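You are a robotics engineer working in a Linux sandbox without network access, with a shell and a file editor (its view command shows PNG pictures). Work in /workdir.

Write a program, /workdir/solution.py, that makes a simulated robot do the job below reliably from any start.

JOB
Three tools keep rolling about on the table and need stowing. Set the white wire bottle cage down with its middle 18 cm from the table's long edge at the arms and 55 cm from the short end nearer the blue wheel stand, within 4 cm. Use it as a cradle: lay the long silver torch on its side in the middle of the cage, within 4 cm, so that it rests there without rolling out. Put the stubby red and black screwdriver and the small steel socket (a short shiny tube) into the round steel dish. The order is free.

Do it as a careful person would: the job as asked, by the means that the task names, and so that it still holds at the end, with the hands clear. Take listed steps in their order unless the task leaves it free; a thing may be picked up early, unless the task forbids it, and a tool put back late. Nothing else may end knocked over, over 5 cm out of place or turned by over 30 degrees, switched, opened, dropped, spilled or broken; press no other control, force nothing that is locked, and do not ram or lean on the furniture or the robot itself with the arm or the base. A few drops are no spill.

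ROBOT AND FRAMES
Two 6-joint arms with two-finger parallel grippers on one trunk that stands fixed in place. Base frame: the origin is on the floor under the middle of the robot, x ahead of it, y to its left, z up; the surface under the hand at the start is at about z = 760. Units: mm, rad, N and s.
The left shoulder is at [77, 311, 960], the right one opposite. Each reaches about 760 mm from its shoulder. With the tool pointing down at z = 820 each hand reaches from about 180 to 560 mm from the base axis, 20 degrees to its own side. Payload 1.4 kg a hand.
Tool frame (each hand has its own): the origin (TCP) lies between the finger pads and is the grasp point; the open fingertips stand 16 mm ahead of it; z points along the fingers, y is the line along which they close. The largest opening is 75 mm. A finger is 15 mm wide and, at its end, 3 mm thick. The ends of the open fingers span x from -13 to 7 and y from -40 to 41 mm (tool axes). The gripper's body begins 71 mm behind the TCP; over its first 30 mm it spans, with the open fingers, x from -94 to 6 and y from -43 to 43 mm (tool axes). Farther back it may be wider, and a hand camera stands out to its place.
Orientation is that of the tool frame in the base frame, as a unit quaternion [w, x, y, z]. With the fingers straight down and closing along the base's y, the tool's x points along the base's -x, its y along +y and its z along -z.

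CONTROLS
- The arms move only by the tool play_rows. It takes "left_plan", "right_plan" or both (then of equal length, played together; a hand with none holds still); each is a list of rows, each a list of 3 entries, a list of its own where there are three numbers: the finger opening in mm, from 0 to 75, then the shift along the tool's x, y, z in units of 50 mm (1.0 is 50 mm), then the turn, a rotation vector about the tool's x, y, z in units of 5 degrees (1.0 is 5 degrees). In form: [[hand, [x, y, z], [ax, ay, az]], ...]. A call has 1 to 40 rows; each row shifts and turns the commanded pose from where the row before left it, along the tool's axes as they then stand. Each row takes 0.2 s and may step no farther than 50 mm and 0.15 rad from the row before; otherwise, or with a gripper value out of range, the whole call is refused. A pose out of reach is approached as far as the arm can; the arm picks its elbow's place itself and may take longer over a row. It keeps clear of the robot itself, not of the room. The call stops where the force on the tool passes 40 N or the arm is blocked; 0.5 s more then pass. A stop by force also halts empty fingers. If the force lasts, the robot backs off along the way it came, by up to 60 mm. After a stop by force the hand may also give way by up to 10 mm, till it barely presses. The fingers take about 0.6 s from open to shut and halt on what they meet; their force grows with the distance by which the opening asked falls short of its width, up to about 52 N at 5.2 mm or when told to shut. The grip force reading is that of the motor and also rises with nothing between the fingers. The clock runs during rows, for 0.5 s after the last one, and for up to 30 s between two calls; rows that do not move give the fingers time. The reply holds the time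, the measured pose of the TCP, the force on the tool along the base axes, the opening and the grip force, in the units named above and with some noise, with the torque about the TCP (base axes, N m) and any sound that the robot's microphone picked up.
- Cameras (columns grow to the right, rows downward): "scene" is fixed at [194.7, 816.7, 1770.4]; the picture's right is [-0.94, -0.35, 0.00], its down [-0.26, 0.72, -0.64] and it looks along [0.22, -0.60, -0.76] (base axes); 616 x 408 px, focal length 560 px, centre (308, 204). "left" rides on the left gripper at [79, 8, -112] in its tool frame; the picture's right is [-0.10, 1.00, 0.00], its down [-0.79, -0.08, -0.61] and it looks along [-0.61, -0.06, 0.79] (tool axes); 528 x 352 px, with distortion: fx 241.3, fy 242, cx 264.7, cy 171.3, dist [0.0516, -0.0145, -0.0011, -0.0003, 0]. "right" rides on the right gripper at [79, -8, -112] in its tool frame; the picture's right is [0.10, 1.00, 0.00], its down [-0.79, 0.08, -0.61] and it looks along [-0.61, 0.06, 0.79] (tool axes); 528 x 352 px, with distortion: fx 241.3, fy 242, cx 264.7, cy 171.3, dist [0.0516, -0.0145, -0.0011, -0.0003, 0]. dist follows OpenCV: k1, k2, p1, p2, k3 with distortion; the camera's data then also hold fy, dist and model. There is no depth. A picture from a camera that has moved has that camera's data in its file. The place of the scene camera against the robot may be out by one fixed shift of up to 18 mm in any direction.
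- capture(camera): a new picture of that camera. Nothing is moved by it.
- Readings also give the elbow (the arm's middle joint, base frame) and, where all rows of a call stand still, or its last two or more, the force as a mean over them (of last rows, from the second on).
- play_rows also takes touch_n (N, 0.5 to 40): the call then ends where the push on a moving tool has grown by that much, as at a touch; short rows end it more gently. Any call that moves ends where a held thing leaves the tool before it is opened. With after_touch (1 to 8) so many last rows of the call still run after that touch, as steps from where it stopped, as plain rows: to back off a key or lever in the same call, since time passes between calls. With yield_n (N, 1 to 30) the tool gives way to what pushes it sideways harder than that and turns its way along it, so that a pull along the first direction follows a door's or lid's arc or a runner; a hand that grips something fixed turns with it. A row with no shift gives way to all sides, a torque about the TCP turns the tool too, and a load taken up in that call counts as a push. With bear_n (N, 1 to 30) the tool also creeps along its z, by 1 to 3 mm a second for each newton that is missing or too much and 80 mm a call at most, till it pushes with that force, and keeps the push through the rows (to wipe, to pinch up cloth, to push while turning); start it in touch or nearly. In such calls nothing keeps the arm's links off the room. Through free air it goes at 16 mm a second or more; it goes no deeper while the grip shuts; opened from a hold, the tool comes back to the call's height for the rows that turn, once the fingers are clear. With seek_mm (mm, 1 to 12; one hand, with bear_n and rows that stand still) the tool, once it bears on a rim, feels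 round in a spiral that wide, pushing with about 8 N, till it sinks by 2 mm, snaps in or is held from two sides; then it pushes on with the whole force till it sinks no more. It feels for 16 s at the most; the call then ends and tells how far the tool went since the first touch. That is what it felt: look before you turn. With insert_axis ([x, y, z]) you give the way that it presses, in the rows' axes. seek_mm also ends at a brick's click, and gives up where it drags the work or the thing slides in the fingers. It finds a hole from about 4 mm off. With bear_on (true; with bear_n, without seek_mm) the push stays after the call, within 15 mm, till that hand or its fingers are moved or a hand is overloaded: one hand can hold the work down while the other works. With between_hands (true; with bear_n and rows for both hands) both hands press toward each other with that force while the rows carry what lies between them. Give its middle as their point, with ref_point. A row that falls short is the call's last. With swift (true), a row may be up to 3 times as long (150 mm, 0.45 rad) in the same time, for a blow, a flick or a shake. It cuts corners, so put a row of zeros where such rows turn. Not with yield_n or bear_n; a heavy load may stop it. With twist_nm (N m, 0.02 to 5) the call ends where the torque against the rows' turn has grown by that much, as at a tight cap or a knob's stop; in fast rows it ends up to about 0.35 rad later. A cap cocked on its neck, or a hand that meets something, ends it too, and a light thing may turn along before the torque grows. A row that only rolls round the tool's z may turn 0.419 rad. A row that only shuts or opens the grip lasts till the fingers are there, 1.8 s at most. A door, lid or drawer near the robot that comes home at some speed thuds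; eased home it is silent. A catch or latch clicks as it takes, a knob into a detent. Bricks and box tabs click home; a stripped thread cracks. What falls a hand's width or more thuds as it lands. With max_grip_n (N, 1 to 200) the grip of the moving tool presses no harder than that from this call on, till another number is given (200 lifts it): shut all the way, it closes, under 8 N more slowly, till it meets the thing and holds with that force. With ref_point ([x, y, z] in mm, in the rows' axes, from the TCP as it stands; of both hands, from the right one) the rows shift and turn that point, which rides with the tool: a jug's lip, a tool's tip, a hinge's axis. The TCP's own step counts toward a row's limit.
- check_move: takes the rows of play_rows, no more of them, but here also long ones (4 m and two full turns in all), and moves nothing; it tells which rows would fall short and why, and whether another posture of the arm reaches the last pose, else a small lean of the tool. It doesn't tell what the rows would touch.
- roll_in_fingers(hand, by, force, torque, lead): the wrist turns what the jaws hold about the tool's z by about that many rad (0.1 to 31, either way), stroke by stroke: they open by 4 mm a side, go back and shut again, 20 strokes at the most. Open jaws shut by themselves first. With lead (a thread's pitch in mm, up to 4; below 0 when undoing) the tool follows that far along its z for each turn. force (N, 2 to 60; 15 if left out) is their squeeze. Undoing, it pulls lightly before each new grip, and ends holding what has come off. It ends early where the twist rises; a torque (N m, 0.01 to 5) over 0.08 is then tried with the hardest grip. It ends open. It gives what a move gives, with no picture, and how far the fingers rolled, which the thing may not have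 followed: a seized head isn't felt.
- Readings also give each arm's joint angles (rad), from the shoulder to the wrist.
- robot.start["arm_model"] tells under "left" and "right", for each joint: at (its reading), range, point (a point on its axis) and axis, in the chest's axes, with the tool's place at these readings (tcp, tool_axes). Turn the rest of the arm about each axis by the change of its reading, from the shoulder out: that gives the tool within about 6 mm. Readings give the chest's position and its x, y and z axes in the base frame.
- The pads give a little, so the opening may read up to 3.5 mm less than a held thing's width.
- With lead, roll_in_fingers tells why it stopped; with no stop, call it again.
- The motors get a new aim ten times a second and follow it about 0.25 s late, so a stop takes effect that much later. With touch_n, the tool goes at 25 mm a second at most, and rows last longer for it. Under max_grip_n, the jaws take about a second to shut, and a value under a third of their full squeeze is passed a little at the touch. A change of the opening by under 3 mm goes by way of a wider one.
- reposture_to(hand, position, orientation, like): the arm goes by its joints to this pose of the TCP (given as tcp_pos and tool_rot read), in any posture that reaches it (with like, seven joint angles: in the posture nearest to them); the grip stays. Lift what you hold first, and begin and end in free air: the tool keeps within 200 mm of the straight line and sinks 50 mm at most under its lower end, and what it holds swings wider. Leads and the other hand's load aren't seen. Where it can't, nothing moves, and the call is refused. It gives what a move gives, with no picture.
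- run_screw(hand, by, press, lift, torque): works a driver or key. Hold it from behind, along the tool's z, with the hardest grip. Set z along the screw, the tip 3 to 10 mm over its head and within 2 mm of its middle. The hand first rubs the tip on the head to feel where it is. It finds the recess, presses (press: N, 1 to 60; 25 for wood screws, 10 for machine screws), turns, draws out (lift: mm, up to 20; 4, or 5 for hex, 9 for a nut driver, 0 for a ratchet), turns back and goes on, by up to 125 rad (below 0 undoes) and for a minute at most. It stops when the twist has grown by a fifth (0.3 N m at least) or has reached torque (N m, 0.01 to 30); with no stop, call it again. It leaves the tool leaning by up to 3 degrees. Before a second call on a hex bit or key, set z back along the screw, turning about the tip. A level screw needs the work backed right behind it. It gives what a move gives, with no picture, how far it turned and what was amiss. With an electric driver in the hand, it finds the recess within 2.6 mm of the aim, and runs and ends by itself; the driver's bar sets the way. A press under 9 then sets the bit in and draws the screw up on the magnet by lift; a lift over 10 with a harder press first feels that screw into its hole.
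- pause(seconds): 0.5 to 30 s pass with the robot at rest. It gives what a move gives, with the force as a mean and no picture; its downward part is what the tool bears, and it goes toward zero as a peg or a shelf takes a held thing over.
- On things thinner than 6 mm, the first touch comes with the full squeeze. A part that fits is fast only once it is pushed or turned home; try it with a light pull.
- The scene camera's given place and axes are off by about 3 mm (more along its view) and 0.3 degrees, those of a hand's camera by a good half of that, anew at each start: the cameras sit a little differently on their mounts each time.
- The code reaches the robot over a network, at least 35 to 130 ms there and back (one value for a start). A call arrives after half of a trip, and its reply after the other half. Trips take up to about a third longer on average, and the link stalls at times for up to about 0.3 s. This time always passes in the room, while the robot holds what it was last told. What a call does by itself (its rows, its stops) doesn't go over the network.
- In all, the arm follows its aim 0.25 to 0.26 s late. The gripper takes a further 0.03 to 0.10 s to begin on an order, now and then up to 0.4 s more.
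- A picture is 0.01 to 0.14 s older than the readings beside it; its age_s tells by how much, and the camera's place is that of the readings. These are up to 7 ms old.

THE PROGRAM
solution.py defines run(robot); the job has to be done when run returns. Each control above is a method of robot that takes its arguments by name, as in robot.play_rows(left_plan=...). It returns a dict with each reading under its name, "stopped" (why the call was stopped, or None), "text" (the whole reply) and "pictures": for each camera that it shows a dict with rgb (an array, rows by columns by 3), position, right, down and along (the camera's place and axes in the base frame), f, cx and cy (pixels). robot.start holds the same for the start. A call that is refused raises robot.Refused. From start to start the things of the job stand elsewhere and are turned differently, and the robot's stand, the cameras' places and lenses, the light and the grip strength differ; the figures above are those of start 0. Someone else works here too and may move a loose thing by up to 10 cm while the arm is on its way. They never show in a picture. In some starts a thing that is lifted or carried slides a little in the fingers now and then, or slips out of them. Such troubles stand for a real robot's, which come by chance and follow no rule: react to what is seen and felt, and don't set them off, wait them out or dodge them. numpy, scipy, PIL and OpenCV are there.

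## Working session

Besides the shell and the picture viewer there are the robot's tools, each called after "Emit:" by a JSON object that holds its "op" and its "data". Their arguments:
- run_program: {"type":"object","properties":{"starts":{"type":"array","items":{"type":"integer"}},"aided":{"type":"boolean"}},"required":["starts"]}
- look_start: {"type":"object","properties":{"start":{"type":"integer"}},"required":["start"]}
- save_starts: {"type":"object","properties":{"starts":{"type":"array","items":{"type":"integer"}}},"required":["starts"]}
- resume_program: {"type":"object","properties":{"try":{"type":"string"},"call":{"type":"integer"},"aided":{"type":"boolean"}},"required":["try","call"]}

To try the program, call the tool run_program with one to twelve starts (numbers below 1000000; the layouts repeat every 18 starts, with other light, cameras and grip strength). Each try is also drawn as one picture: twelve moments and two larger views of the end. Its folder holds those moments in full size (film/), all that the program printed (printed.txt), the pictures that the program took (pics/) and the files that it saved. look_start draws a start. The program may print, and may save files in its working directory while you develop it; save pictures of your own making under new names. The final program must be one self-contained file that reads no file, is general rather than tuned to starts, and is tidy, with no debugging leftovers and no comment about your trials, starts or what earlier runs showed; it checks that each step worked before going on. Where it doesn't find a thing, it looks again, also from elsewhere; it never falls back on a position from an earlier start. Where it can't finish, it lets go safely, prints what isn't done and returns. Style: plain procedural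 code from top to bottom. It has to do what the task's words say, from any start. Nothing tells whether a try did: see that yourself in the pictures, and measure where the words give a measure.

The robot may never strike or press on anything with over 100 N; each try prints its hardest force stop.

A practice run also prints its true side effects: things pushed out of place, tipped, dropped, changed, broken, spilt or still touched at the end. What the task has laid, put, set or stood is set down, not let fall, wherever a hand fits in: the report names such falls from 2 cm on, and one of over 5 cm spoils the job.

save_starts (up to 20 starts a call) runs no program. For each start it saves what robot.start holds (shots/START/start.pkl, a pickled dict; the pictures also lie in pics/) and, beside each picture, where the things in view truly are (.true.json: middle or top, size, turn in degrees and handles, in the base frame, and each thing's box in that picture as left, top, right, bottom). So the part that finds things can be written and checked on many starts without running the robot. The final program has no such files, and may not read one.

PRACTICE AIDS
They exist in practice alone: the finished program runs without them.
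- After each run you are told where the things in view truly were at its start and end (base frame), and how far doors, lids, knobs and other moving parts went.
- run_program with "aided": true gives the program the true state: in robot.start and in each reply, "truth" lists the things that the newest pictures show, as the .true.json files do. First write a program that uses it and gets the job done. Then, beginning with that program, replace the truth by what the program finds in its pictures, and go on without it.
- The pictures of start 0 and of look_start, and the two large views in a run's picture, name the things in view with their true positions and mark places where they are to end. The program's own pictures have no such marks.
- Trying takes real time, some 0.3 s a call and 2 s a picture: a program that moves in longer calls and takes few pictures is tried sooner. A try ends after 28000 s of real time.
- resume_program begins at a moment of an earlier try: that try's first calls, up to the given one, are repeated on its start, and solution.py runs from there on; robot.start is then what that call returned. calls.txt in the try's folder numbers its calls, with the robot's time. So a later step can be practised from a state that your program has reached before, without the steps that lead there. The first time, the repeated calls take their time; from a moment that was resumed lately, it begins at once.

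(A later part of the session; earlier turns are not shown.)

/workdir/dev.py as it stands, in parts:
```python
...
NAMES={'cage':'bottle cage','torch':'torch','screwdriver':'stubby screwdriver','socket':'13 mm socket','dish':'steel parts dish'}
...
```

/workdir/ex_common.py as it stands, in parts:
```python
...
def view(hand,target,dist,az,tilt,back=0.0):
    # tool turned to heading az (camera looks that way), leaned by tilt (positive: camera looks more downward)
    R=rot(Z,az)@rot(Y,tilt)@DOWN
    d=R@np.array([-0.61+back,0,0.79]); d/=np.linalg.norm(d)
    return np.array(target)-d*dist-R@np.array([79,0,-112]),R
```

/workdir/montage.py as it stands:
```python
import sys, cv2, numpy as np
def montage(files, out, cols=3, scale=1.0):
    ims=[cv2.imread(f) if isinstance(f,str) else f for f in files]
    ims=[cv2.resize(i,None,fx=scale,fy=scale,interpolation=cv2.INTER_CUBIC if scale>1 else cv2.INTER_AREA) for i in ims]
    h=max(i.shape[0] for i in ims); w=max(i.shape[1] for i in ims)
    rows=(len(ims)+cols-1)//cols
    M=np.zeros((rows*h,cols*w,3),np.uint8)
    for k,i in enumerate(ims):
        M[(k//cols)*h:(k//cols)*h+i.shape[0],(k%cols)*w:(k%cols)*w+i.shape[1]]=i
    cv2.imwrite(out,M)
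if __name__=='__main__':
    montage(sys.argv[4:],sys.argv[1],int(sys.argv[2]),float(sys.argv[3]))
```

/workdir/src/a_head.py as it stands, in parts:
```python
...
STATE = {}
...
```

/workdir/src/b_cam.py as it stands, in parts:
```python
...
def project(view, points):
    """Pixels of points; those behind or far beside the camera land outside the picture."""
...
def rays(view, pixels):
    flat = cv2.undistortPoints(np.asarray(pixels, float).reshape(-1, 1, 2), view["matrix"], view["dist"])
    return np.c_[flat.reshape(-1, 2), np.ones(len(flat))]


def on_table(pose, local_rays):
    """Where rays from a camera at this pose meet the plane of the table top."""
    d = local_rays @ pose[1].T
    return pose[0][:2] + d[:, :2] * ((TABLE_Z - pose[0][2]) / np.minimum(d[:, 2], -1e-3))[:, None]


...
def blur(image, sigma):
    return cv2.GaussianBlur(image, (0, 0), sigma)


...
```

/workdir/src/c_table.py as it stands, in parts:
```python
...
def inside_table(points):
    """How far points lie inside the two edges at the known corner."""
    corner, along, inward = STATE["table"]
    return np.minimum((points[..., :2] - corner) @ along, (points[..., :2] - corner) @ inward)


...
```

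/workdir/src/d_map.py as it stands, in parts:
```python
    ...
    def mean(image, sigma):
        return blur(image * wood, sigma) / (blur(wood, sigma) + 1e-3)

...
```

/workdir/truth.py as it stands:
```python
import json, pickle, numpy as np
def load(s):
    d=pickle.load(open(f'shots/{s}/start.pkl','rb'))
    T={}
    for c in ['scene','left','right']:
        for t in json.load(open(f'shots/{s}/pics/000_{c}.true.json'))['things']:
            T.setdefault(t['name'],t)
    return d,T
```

View /workdir/v/a.png

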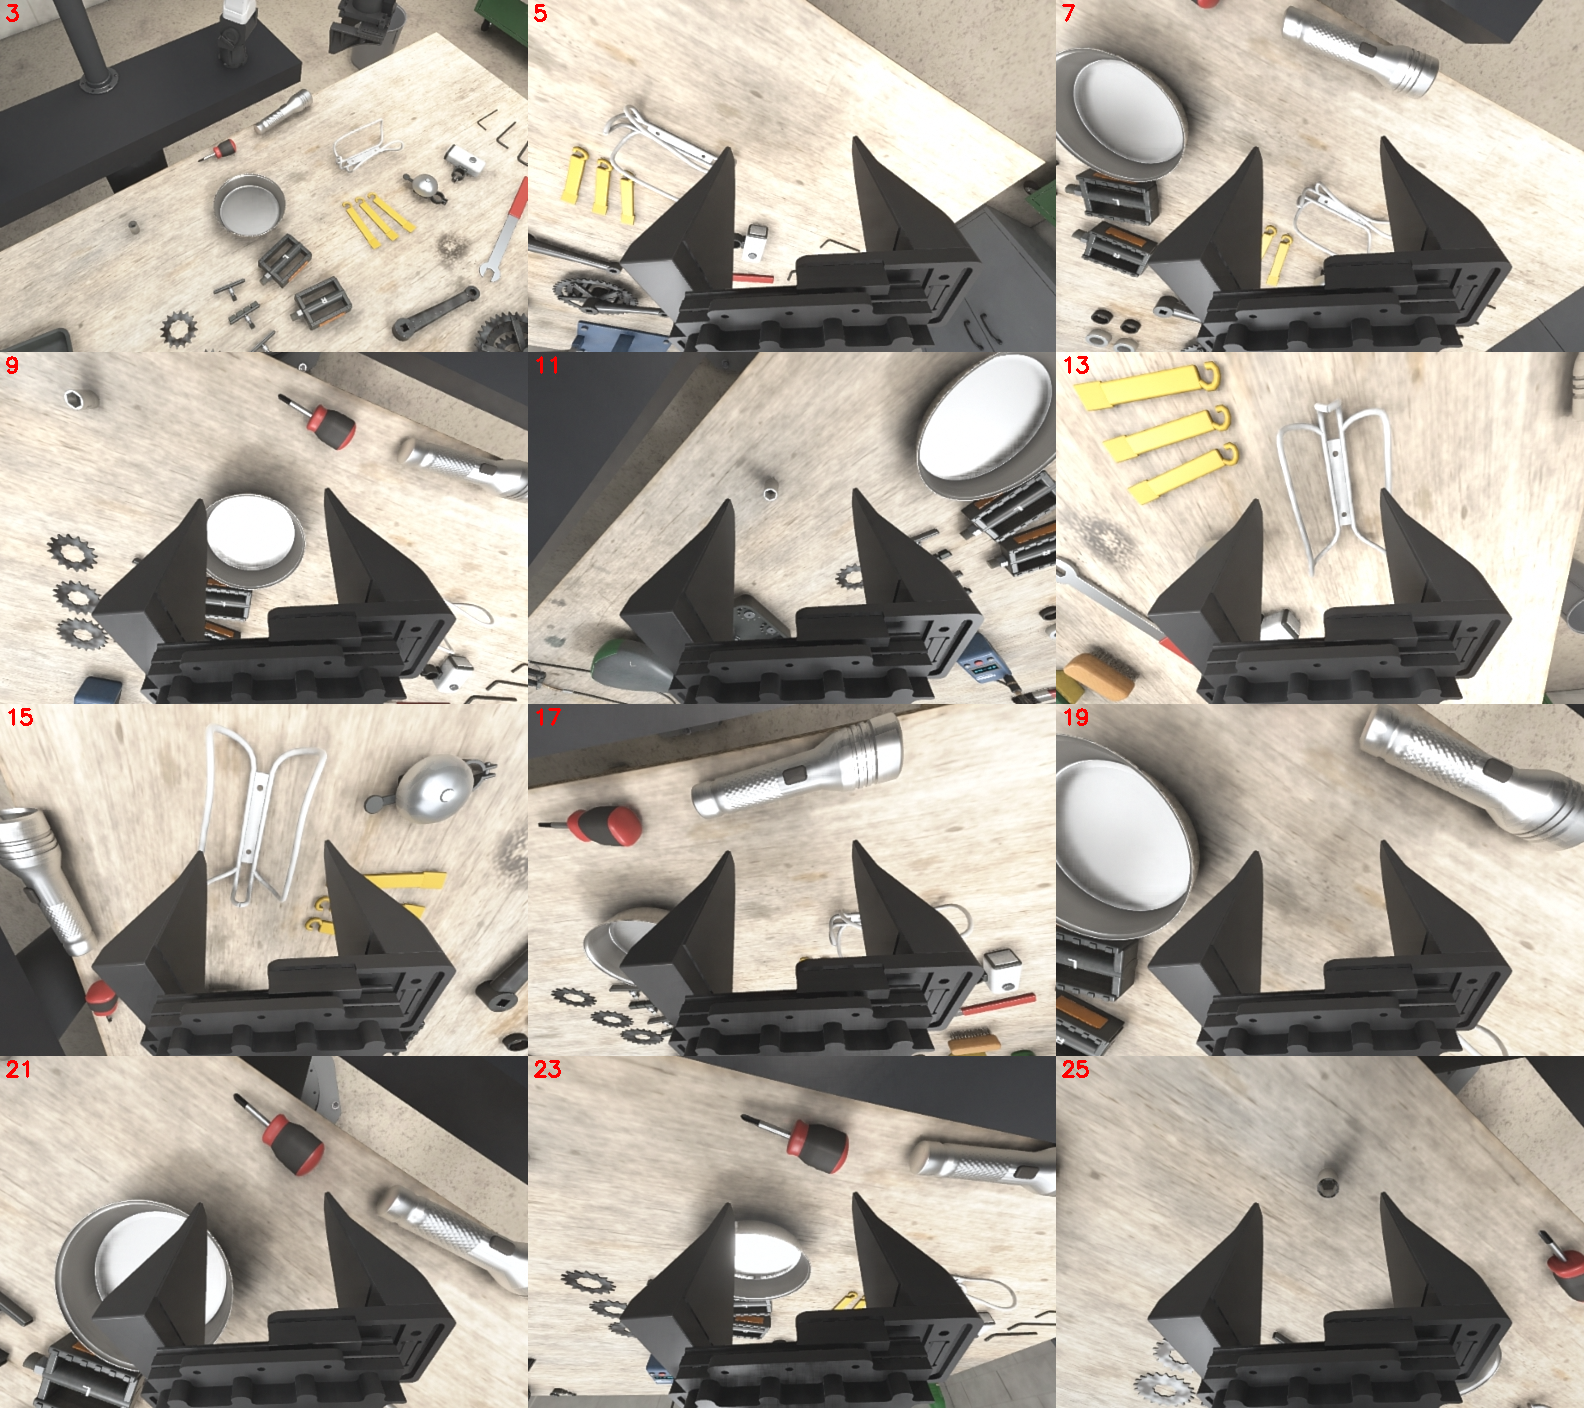

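View /workdir/v/b.png

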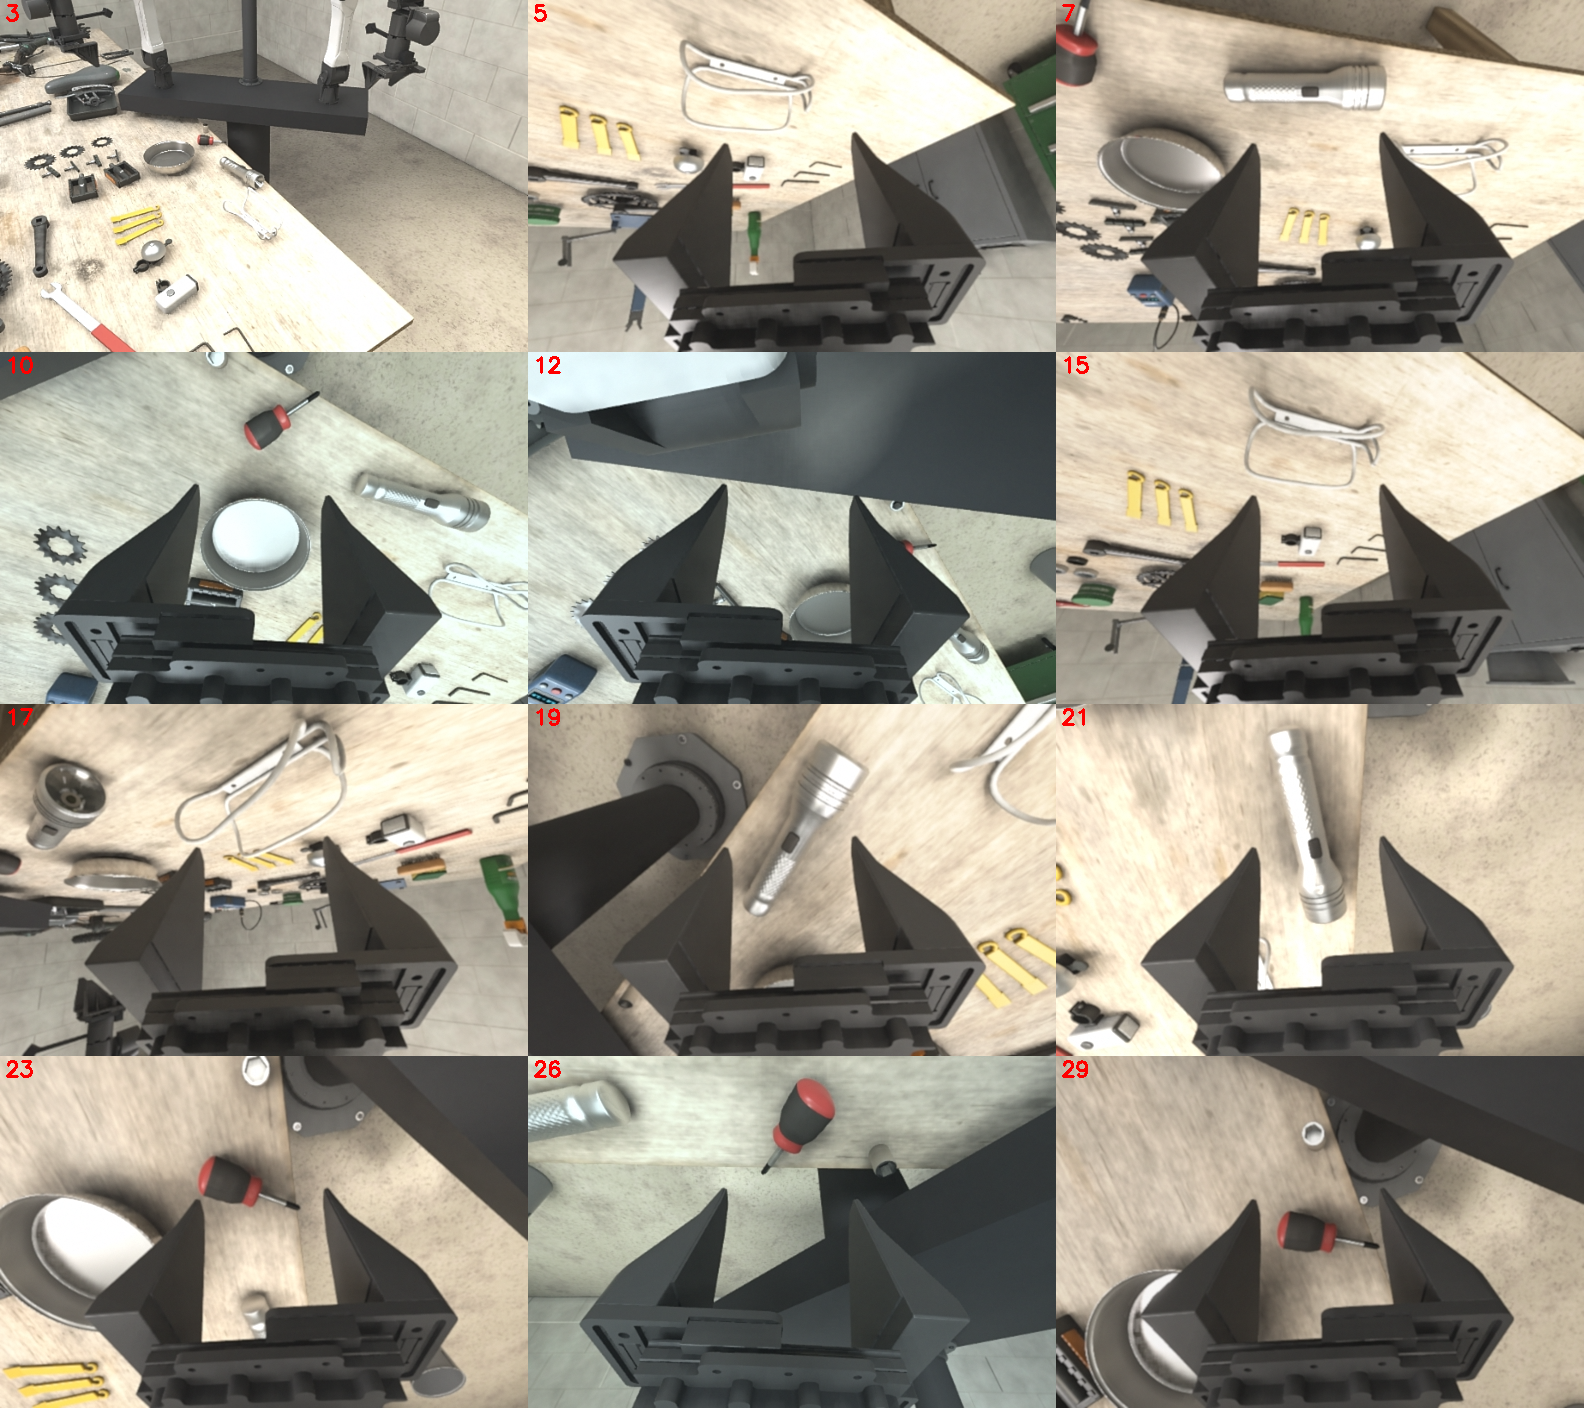

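```bash
cd /workdir; export OMP_NUM_THREADS=1
cat > src/i_see.py <<'EOF'


# ---------------------------------------------------------------- finding the things

def local_mean(image, weight, sigma):
    """Weighted mean round each pixel; where the weight is wanting it tends to the mean of the whole."""
    def spread(layer):
        small = blur(cv2.resize(layer, None, fx=0.25, fy=0.25, interpolation=cv2.INTER_AREA), sigma / 4)
        return cv2.resize(small + 0.03 * small.mean(), layer.shape[::-1])
    return spread(image * weight) / (spread(weight) + 1e-9)


def add_cues(view):
    """How grey, red and black each pixel is against the wood round it, and the direction of edges."""
    colour = np.log(blur(view["rgb"].astype(np.float32), 0.7) + 15)
    light, warm, red = colour.mean(2), colour[..., 0] - colour[..., 2], colour[..., 0] - colour[..., 1]
    rows, columns = view["shape"]
    spots = on_table(view["pose"], rays(view, np.mgrid[0:columns:4, 0:rows:4].T))
    table = (inside_table(spots) > 3) & (np.linalg.norm(spots - view["pose"][0][:2], axis=1) < 1500)
    table = view["free"] * cv2.resize(table.reshape(-1, (columns + 3) // 4).astype(np.float32), (columns, rows)) + 1e-6
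    wood = table * (light > np.percentile(light[table > table.max() / 2], 80) - 0.9)
    for sigma in (60, 30, 20):
        cool, dark, flush = [local_mean(layer, wood, sigma) - layer for layer in (warm, light, red)]
        wood = table * np.exp(-(np.maximum(cool, 0) / 0.05) ** 2 - (cool / 0.15) ** 2 - (dark / 0.35) ** 2)
    view["cue"] = {"grey": np.clip(cool / 0.12, 0, 1), "black": np.clip(dark - 0.4, 0, 0.6) / 0.6,
                   "red": np.clip(-flush - 0.15, 0, 0.3) / 0.3 * (colour[..., 1] - colour[..., 2] < 0.35)}
    both = np.dstack([light, 2.5 * warm])
    gx, gy = cv2.Scharr(both, -1, 1, 0) / 32, cv2.Scharr(both, -1, 0, 1) / 32
    xx, xy, yy = [blur(layer.sum(2), 0.6) for layer in (gx * gx, gx * gy, gy * gy)]
    noise = local_mean(np.minimum(xx + yy, 0.03 ** 2), wood, 30)
    view["edge"] = np.dstack([xx - yy, 2 * xy]) / (xx + yy + 4 * noise + 0.008 ** 2)[..., None]
EOF
cat > t_cue.py <<'EOF'
from dev import *
ims=[]
for a in sys.argv[1:]:
    n,k=a.split(':'); w=pickle.load(open(f'data/{n}.pkl','rb'))[int(k)]; STATE['table']=w['table']; w['free']=w['free'].astype(np.float32)
    t=time.time(); add_cues(w); print(time.time()-t)
    c=w['cue']; e=w['edge']
    hsv=np.dstack([(np.arctan2(e[...,1],e[...,0])/np.pi*90+90),np.full(e.shape[:2],255),255*np.hypot(e[...,0],e[...,1])]).astype(np.uint8)
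    ims+=[cv2.resize(i,(528,352)) for i in (w['rgb'][:,:,::-1],(255*np.dstack([c['black'],c['grey'],c['red']])).astype(np.uint8),cv2.cvtColor(hsv,cv2.COLOR_HSV2BGR))]
montage(ims,'v/a.png',3)
EOF
python t_cue.py 012_start6:2 012_start41:1 012_start41:3 012_start3:2
```

```text
0.03530144691467285
0.027493953704833984
0.02709674835205078
0.02809453010559082
```

View /workdir/v/a.png

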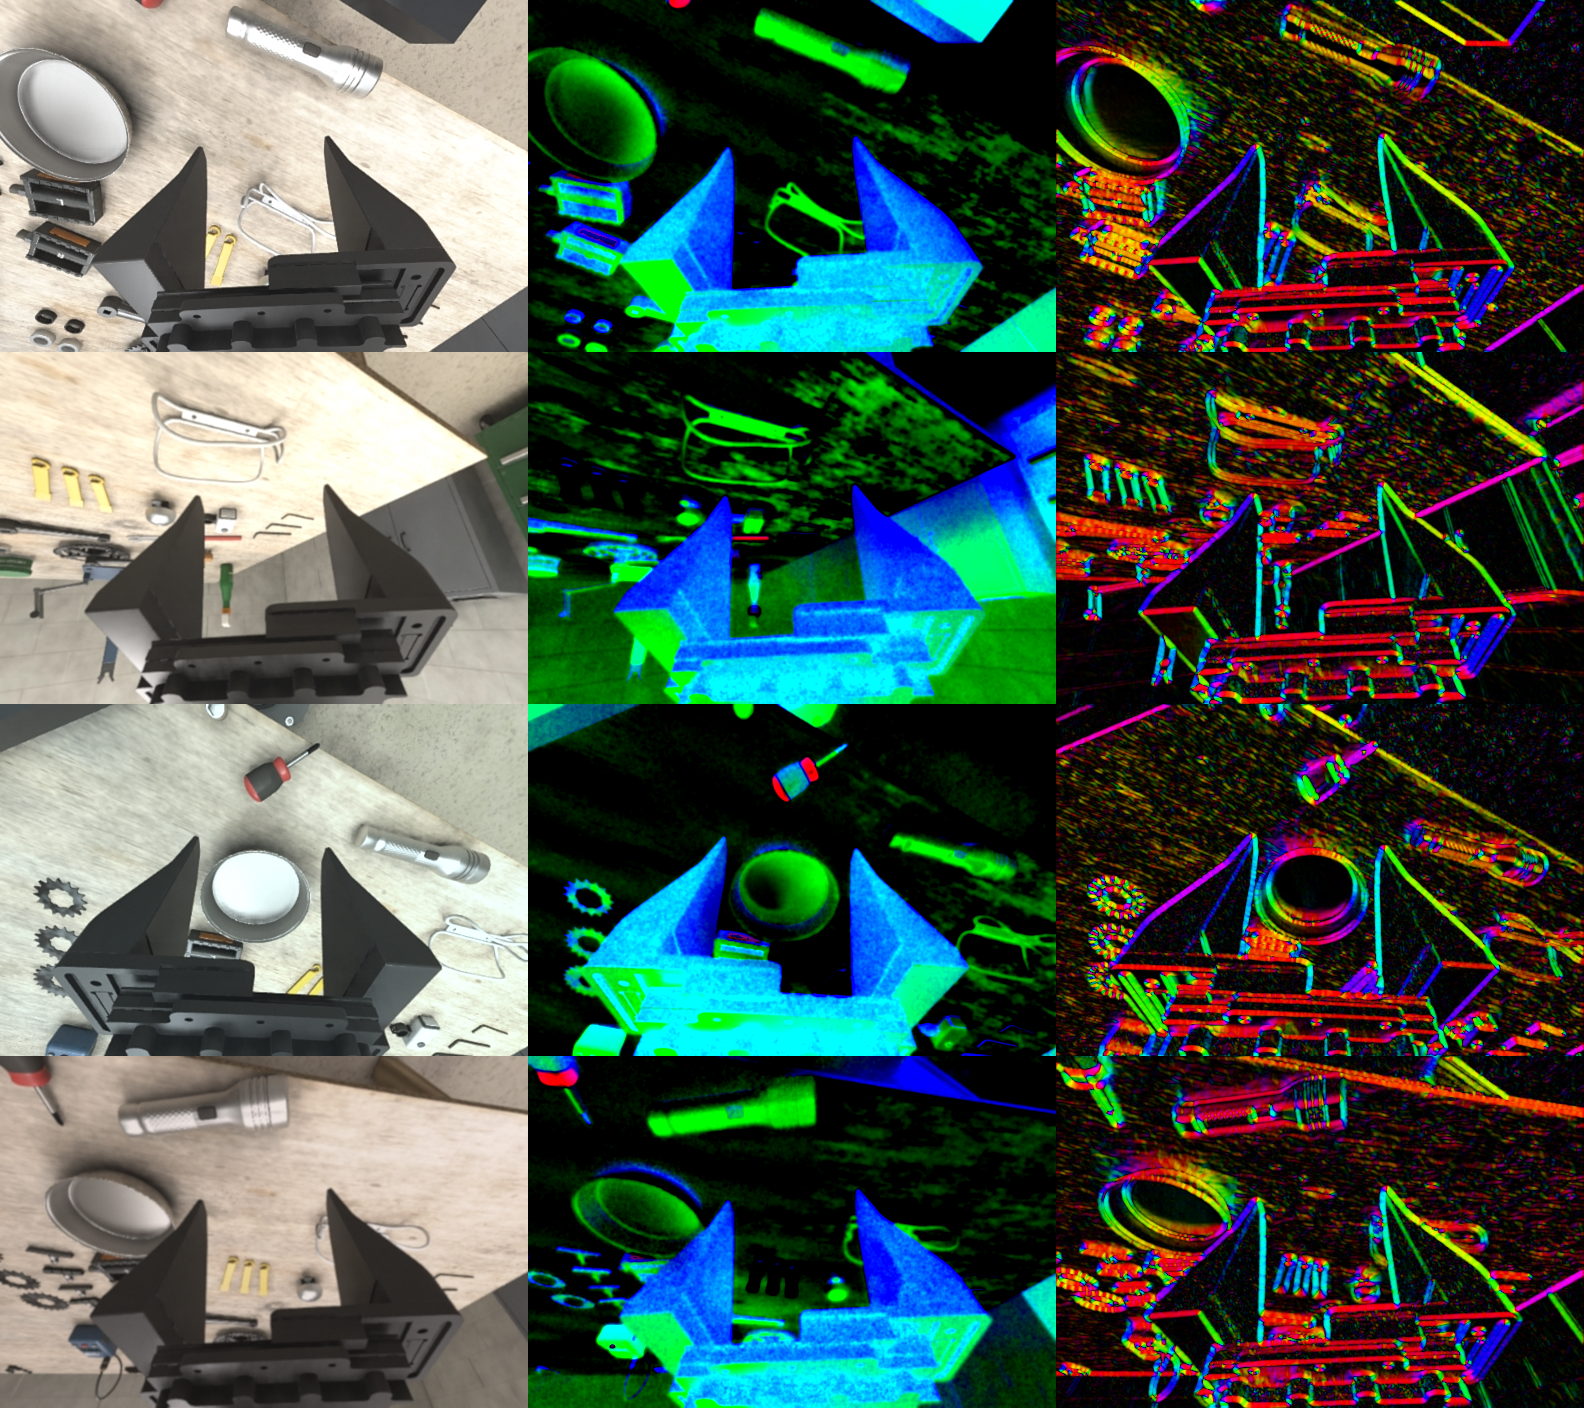

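```bash
cd /workdir; export OMP_NUM_THREADS=1
cat > src/i_see.py <<'EOF'


# ---------------------------------------------------------------- what a picture shows

def local_mean(image, weight, sigma):
    """Weighted mean round each pixel; where the weight is wanting it tends to the mean of the whole."""
    def spread(layer):
        small = blur(cv2.resize(layer, None, fx=0.25, fy=0.25, interpolation=cv2.INTER_AREA), sigma / 4)
        return cv2.resize(small + 0.05 * small.mean(), layer.shape[::-1])
    return spread(image * weight) / (spread(weight) + 1e-9)


def mean_by_level(image, weight, level):
    """Weighted mean over the pixels of like brightness, since overexposed wood loses its colour."""
    sums, counts = [blur(np.bincount(level.ravel(), w.ravel(), 256), 2).ravel() for w in (image * weight, weight)]
    return ((sums + 3 * sums.sum() / counts.sum()) / (counts + 3))[level].astype(np.float32)


def add_cues(view):
    """How grey, red and black each pixel is against the wood round it, and the direction of edges."""
    smooth = blur(view["rgb"].astype(np.float32), 0.7)
    colour, level = np.log(smooth + 15), smooth.mean(2).astype(int)
    light, warm, red = colour.mean(2), colour[..., 0] - colour[..., 2], colour[..., 0] - colour[..., 1]
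    rows, columns = view["shape"]
    spots = on_table(view["pose"], rays(view, np.mgrid[0:columns:4, 0:rows:4].T))
    table = (inside_table(spots) > 3) & (np.linalg.norm(spots - view["pose"][0][:2], axis=1) < 1500)
    table = view["free"] * cv2.resize(table.reshape(-1, (columns + 3) // 4).astype(np.float32), (columns, rows)) + 1e-6
    wood = table * (light > np.percentile(light[table > table.max() / 2], 80) - 0.7)
    cool = np.median(warm[wood > wood.max() / 2]) - warm
    wood *= np.exp(-(cool / 0.05) ** 2 * (smooth[..., 0] < 252))
    for _ in range(2):
        cool = mean_by_level(warm, wood, level) - warm
        cool -= local_mean(cool, wood, 40)
        dark = local_mean(light, wood, 30) - light
        wood = table * np.exp(-(cool / 0.04) ** 2 - (dark / 0.35) ** 2)
    flush = red - local_mean(red, wood, 60)
    view["cue"] = {"grey": np.clip(cool / 0.12, 0, 1), "black": np.clip(dark - 0.4, 0, 0.6) / 0.6,
                   "red": np.clip(flush - 0.15, 0, 0.3) / 0.3 * (colour[..., 1] - colour[..., 2] < 0.35)}
    both = np.dstack([light, 2.5 * warm])
    gx, gy = cv2.Scharr(both, -1, 1, 0) / 32, cv2.Scharr(both, -1, 0, 1) / 32
    xx, xy, yy = [blur(layer.sum(2), 0.6) for layer in (gx * gx, gx * gy, gy * gy)]
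    noise = local_mean(np.minimum(xx + yy, 0.03 ** 2), wood, 30)
    view["edge"] = np.dstack([xx - yy, 2 * xy]) / (xx + yy + 6 * noise + 0.01 ** 2)[..., None]
EOF
python t_cue.py 012_start41:1 012_start41:3 012_start3:2 53:0
cat > t_crop.py <<'EOF'
from dev import *
name=sys.argv[1]; R=float(sys.argv[2]); ims=[]
for n in sys.argv[3:]:
    for w in pickle.load(open(f'data/{n}.pkl','rb')):
        if w['camera']=='scene' or NAMES[name] not in w['truth']: continue
        c=np.array(w['truth'][NAMES[name]]['centre'],float); p=project(w,c); r=R*241/np.linalg.norm(c-w['pose'][0])
        if not(0<p[0]<528 and 0<p[1]<352) or not w['clear'][int(p[1]),int(p[0])]: continue
        ims.append(cv2.resize(cv2.getRectSubPix(w['rgb'][:,:,::-1].copy(),(int(2*r),int(2*r)),tuple(p)),(130,130),interpolation=cv2.INTER_CUBIC))
montage(ims,'v/b.png',12); print(len(ims))
EOF
python t_crop.py socket 35 012_start3 012_start6 012_start41 $(seq 0 77)
```

```text
0.0363006591796875
0.029375314712524414
0.026524782180786133
0.03931593894958496
77
```

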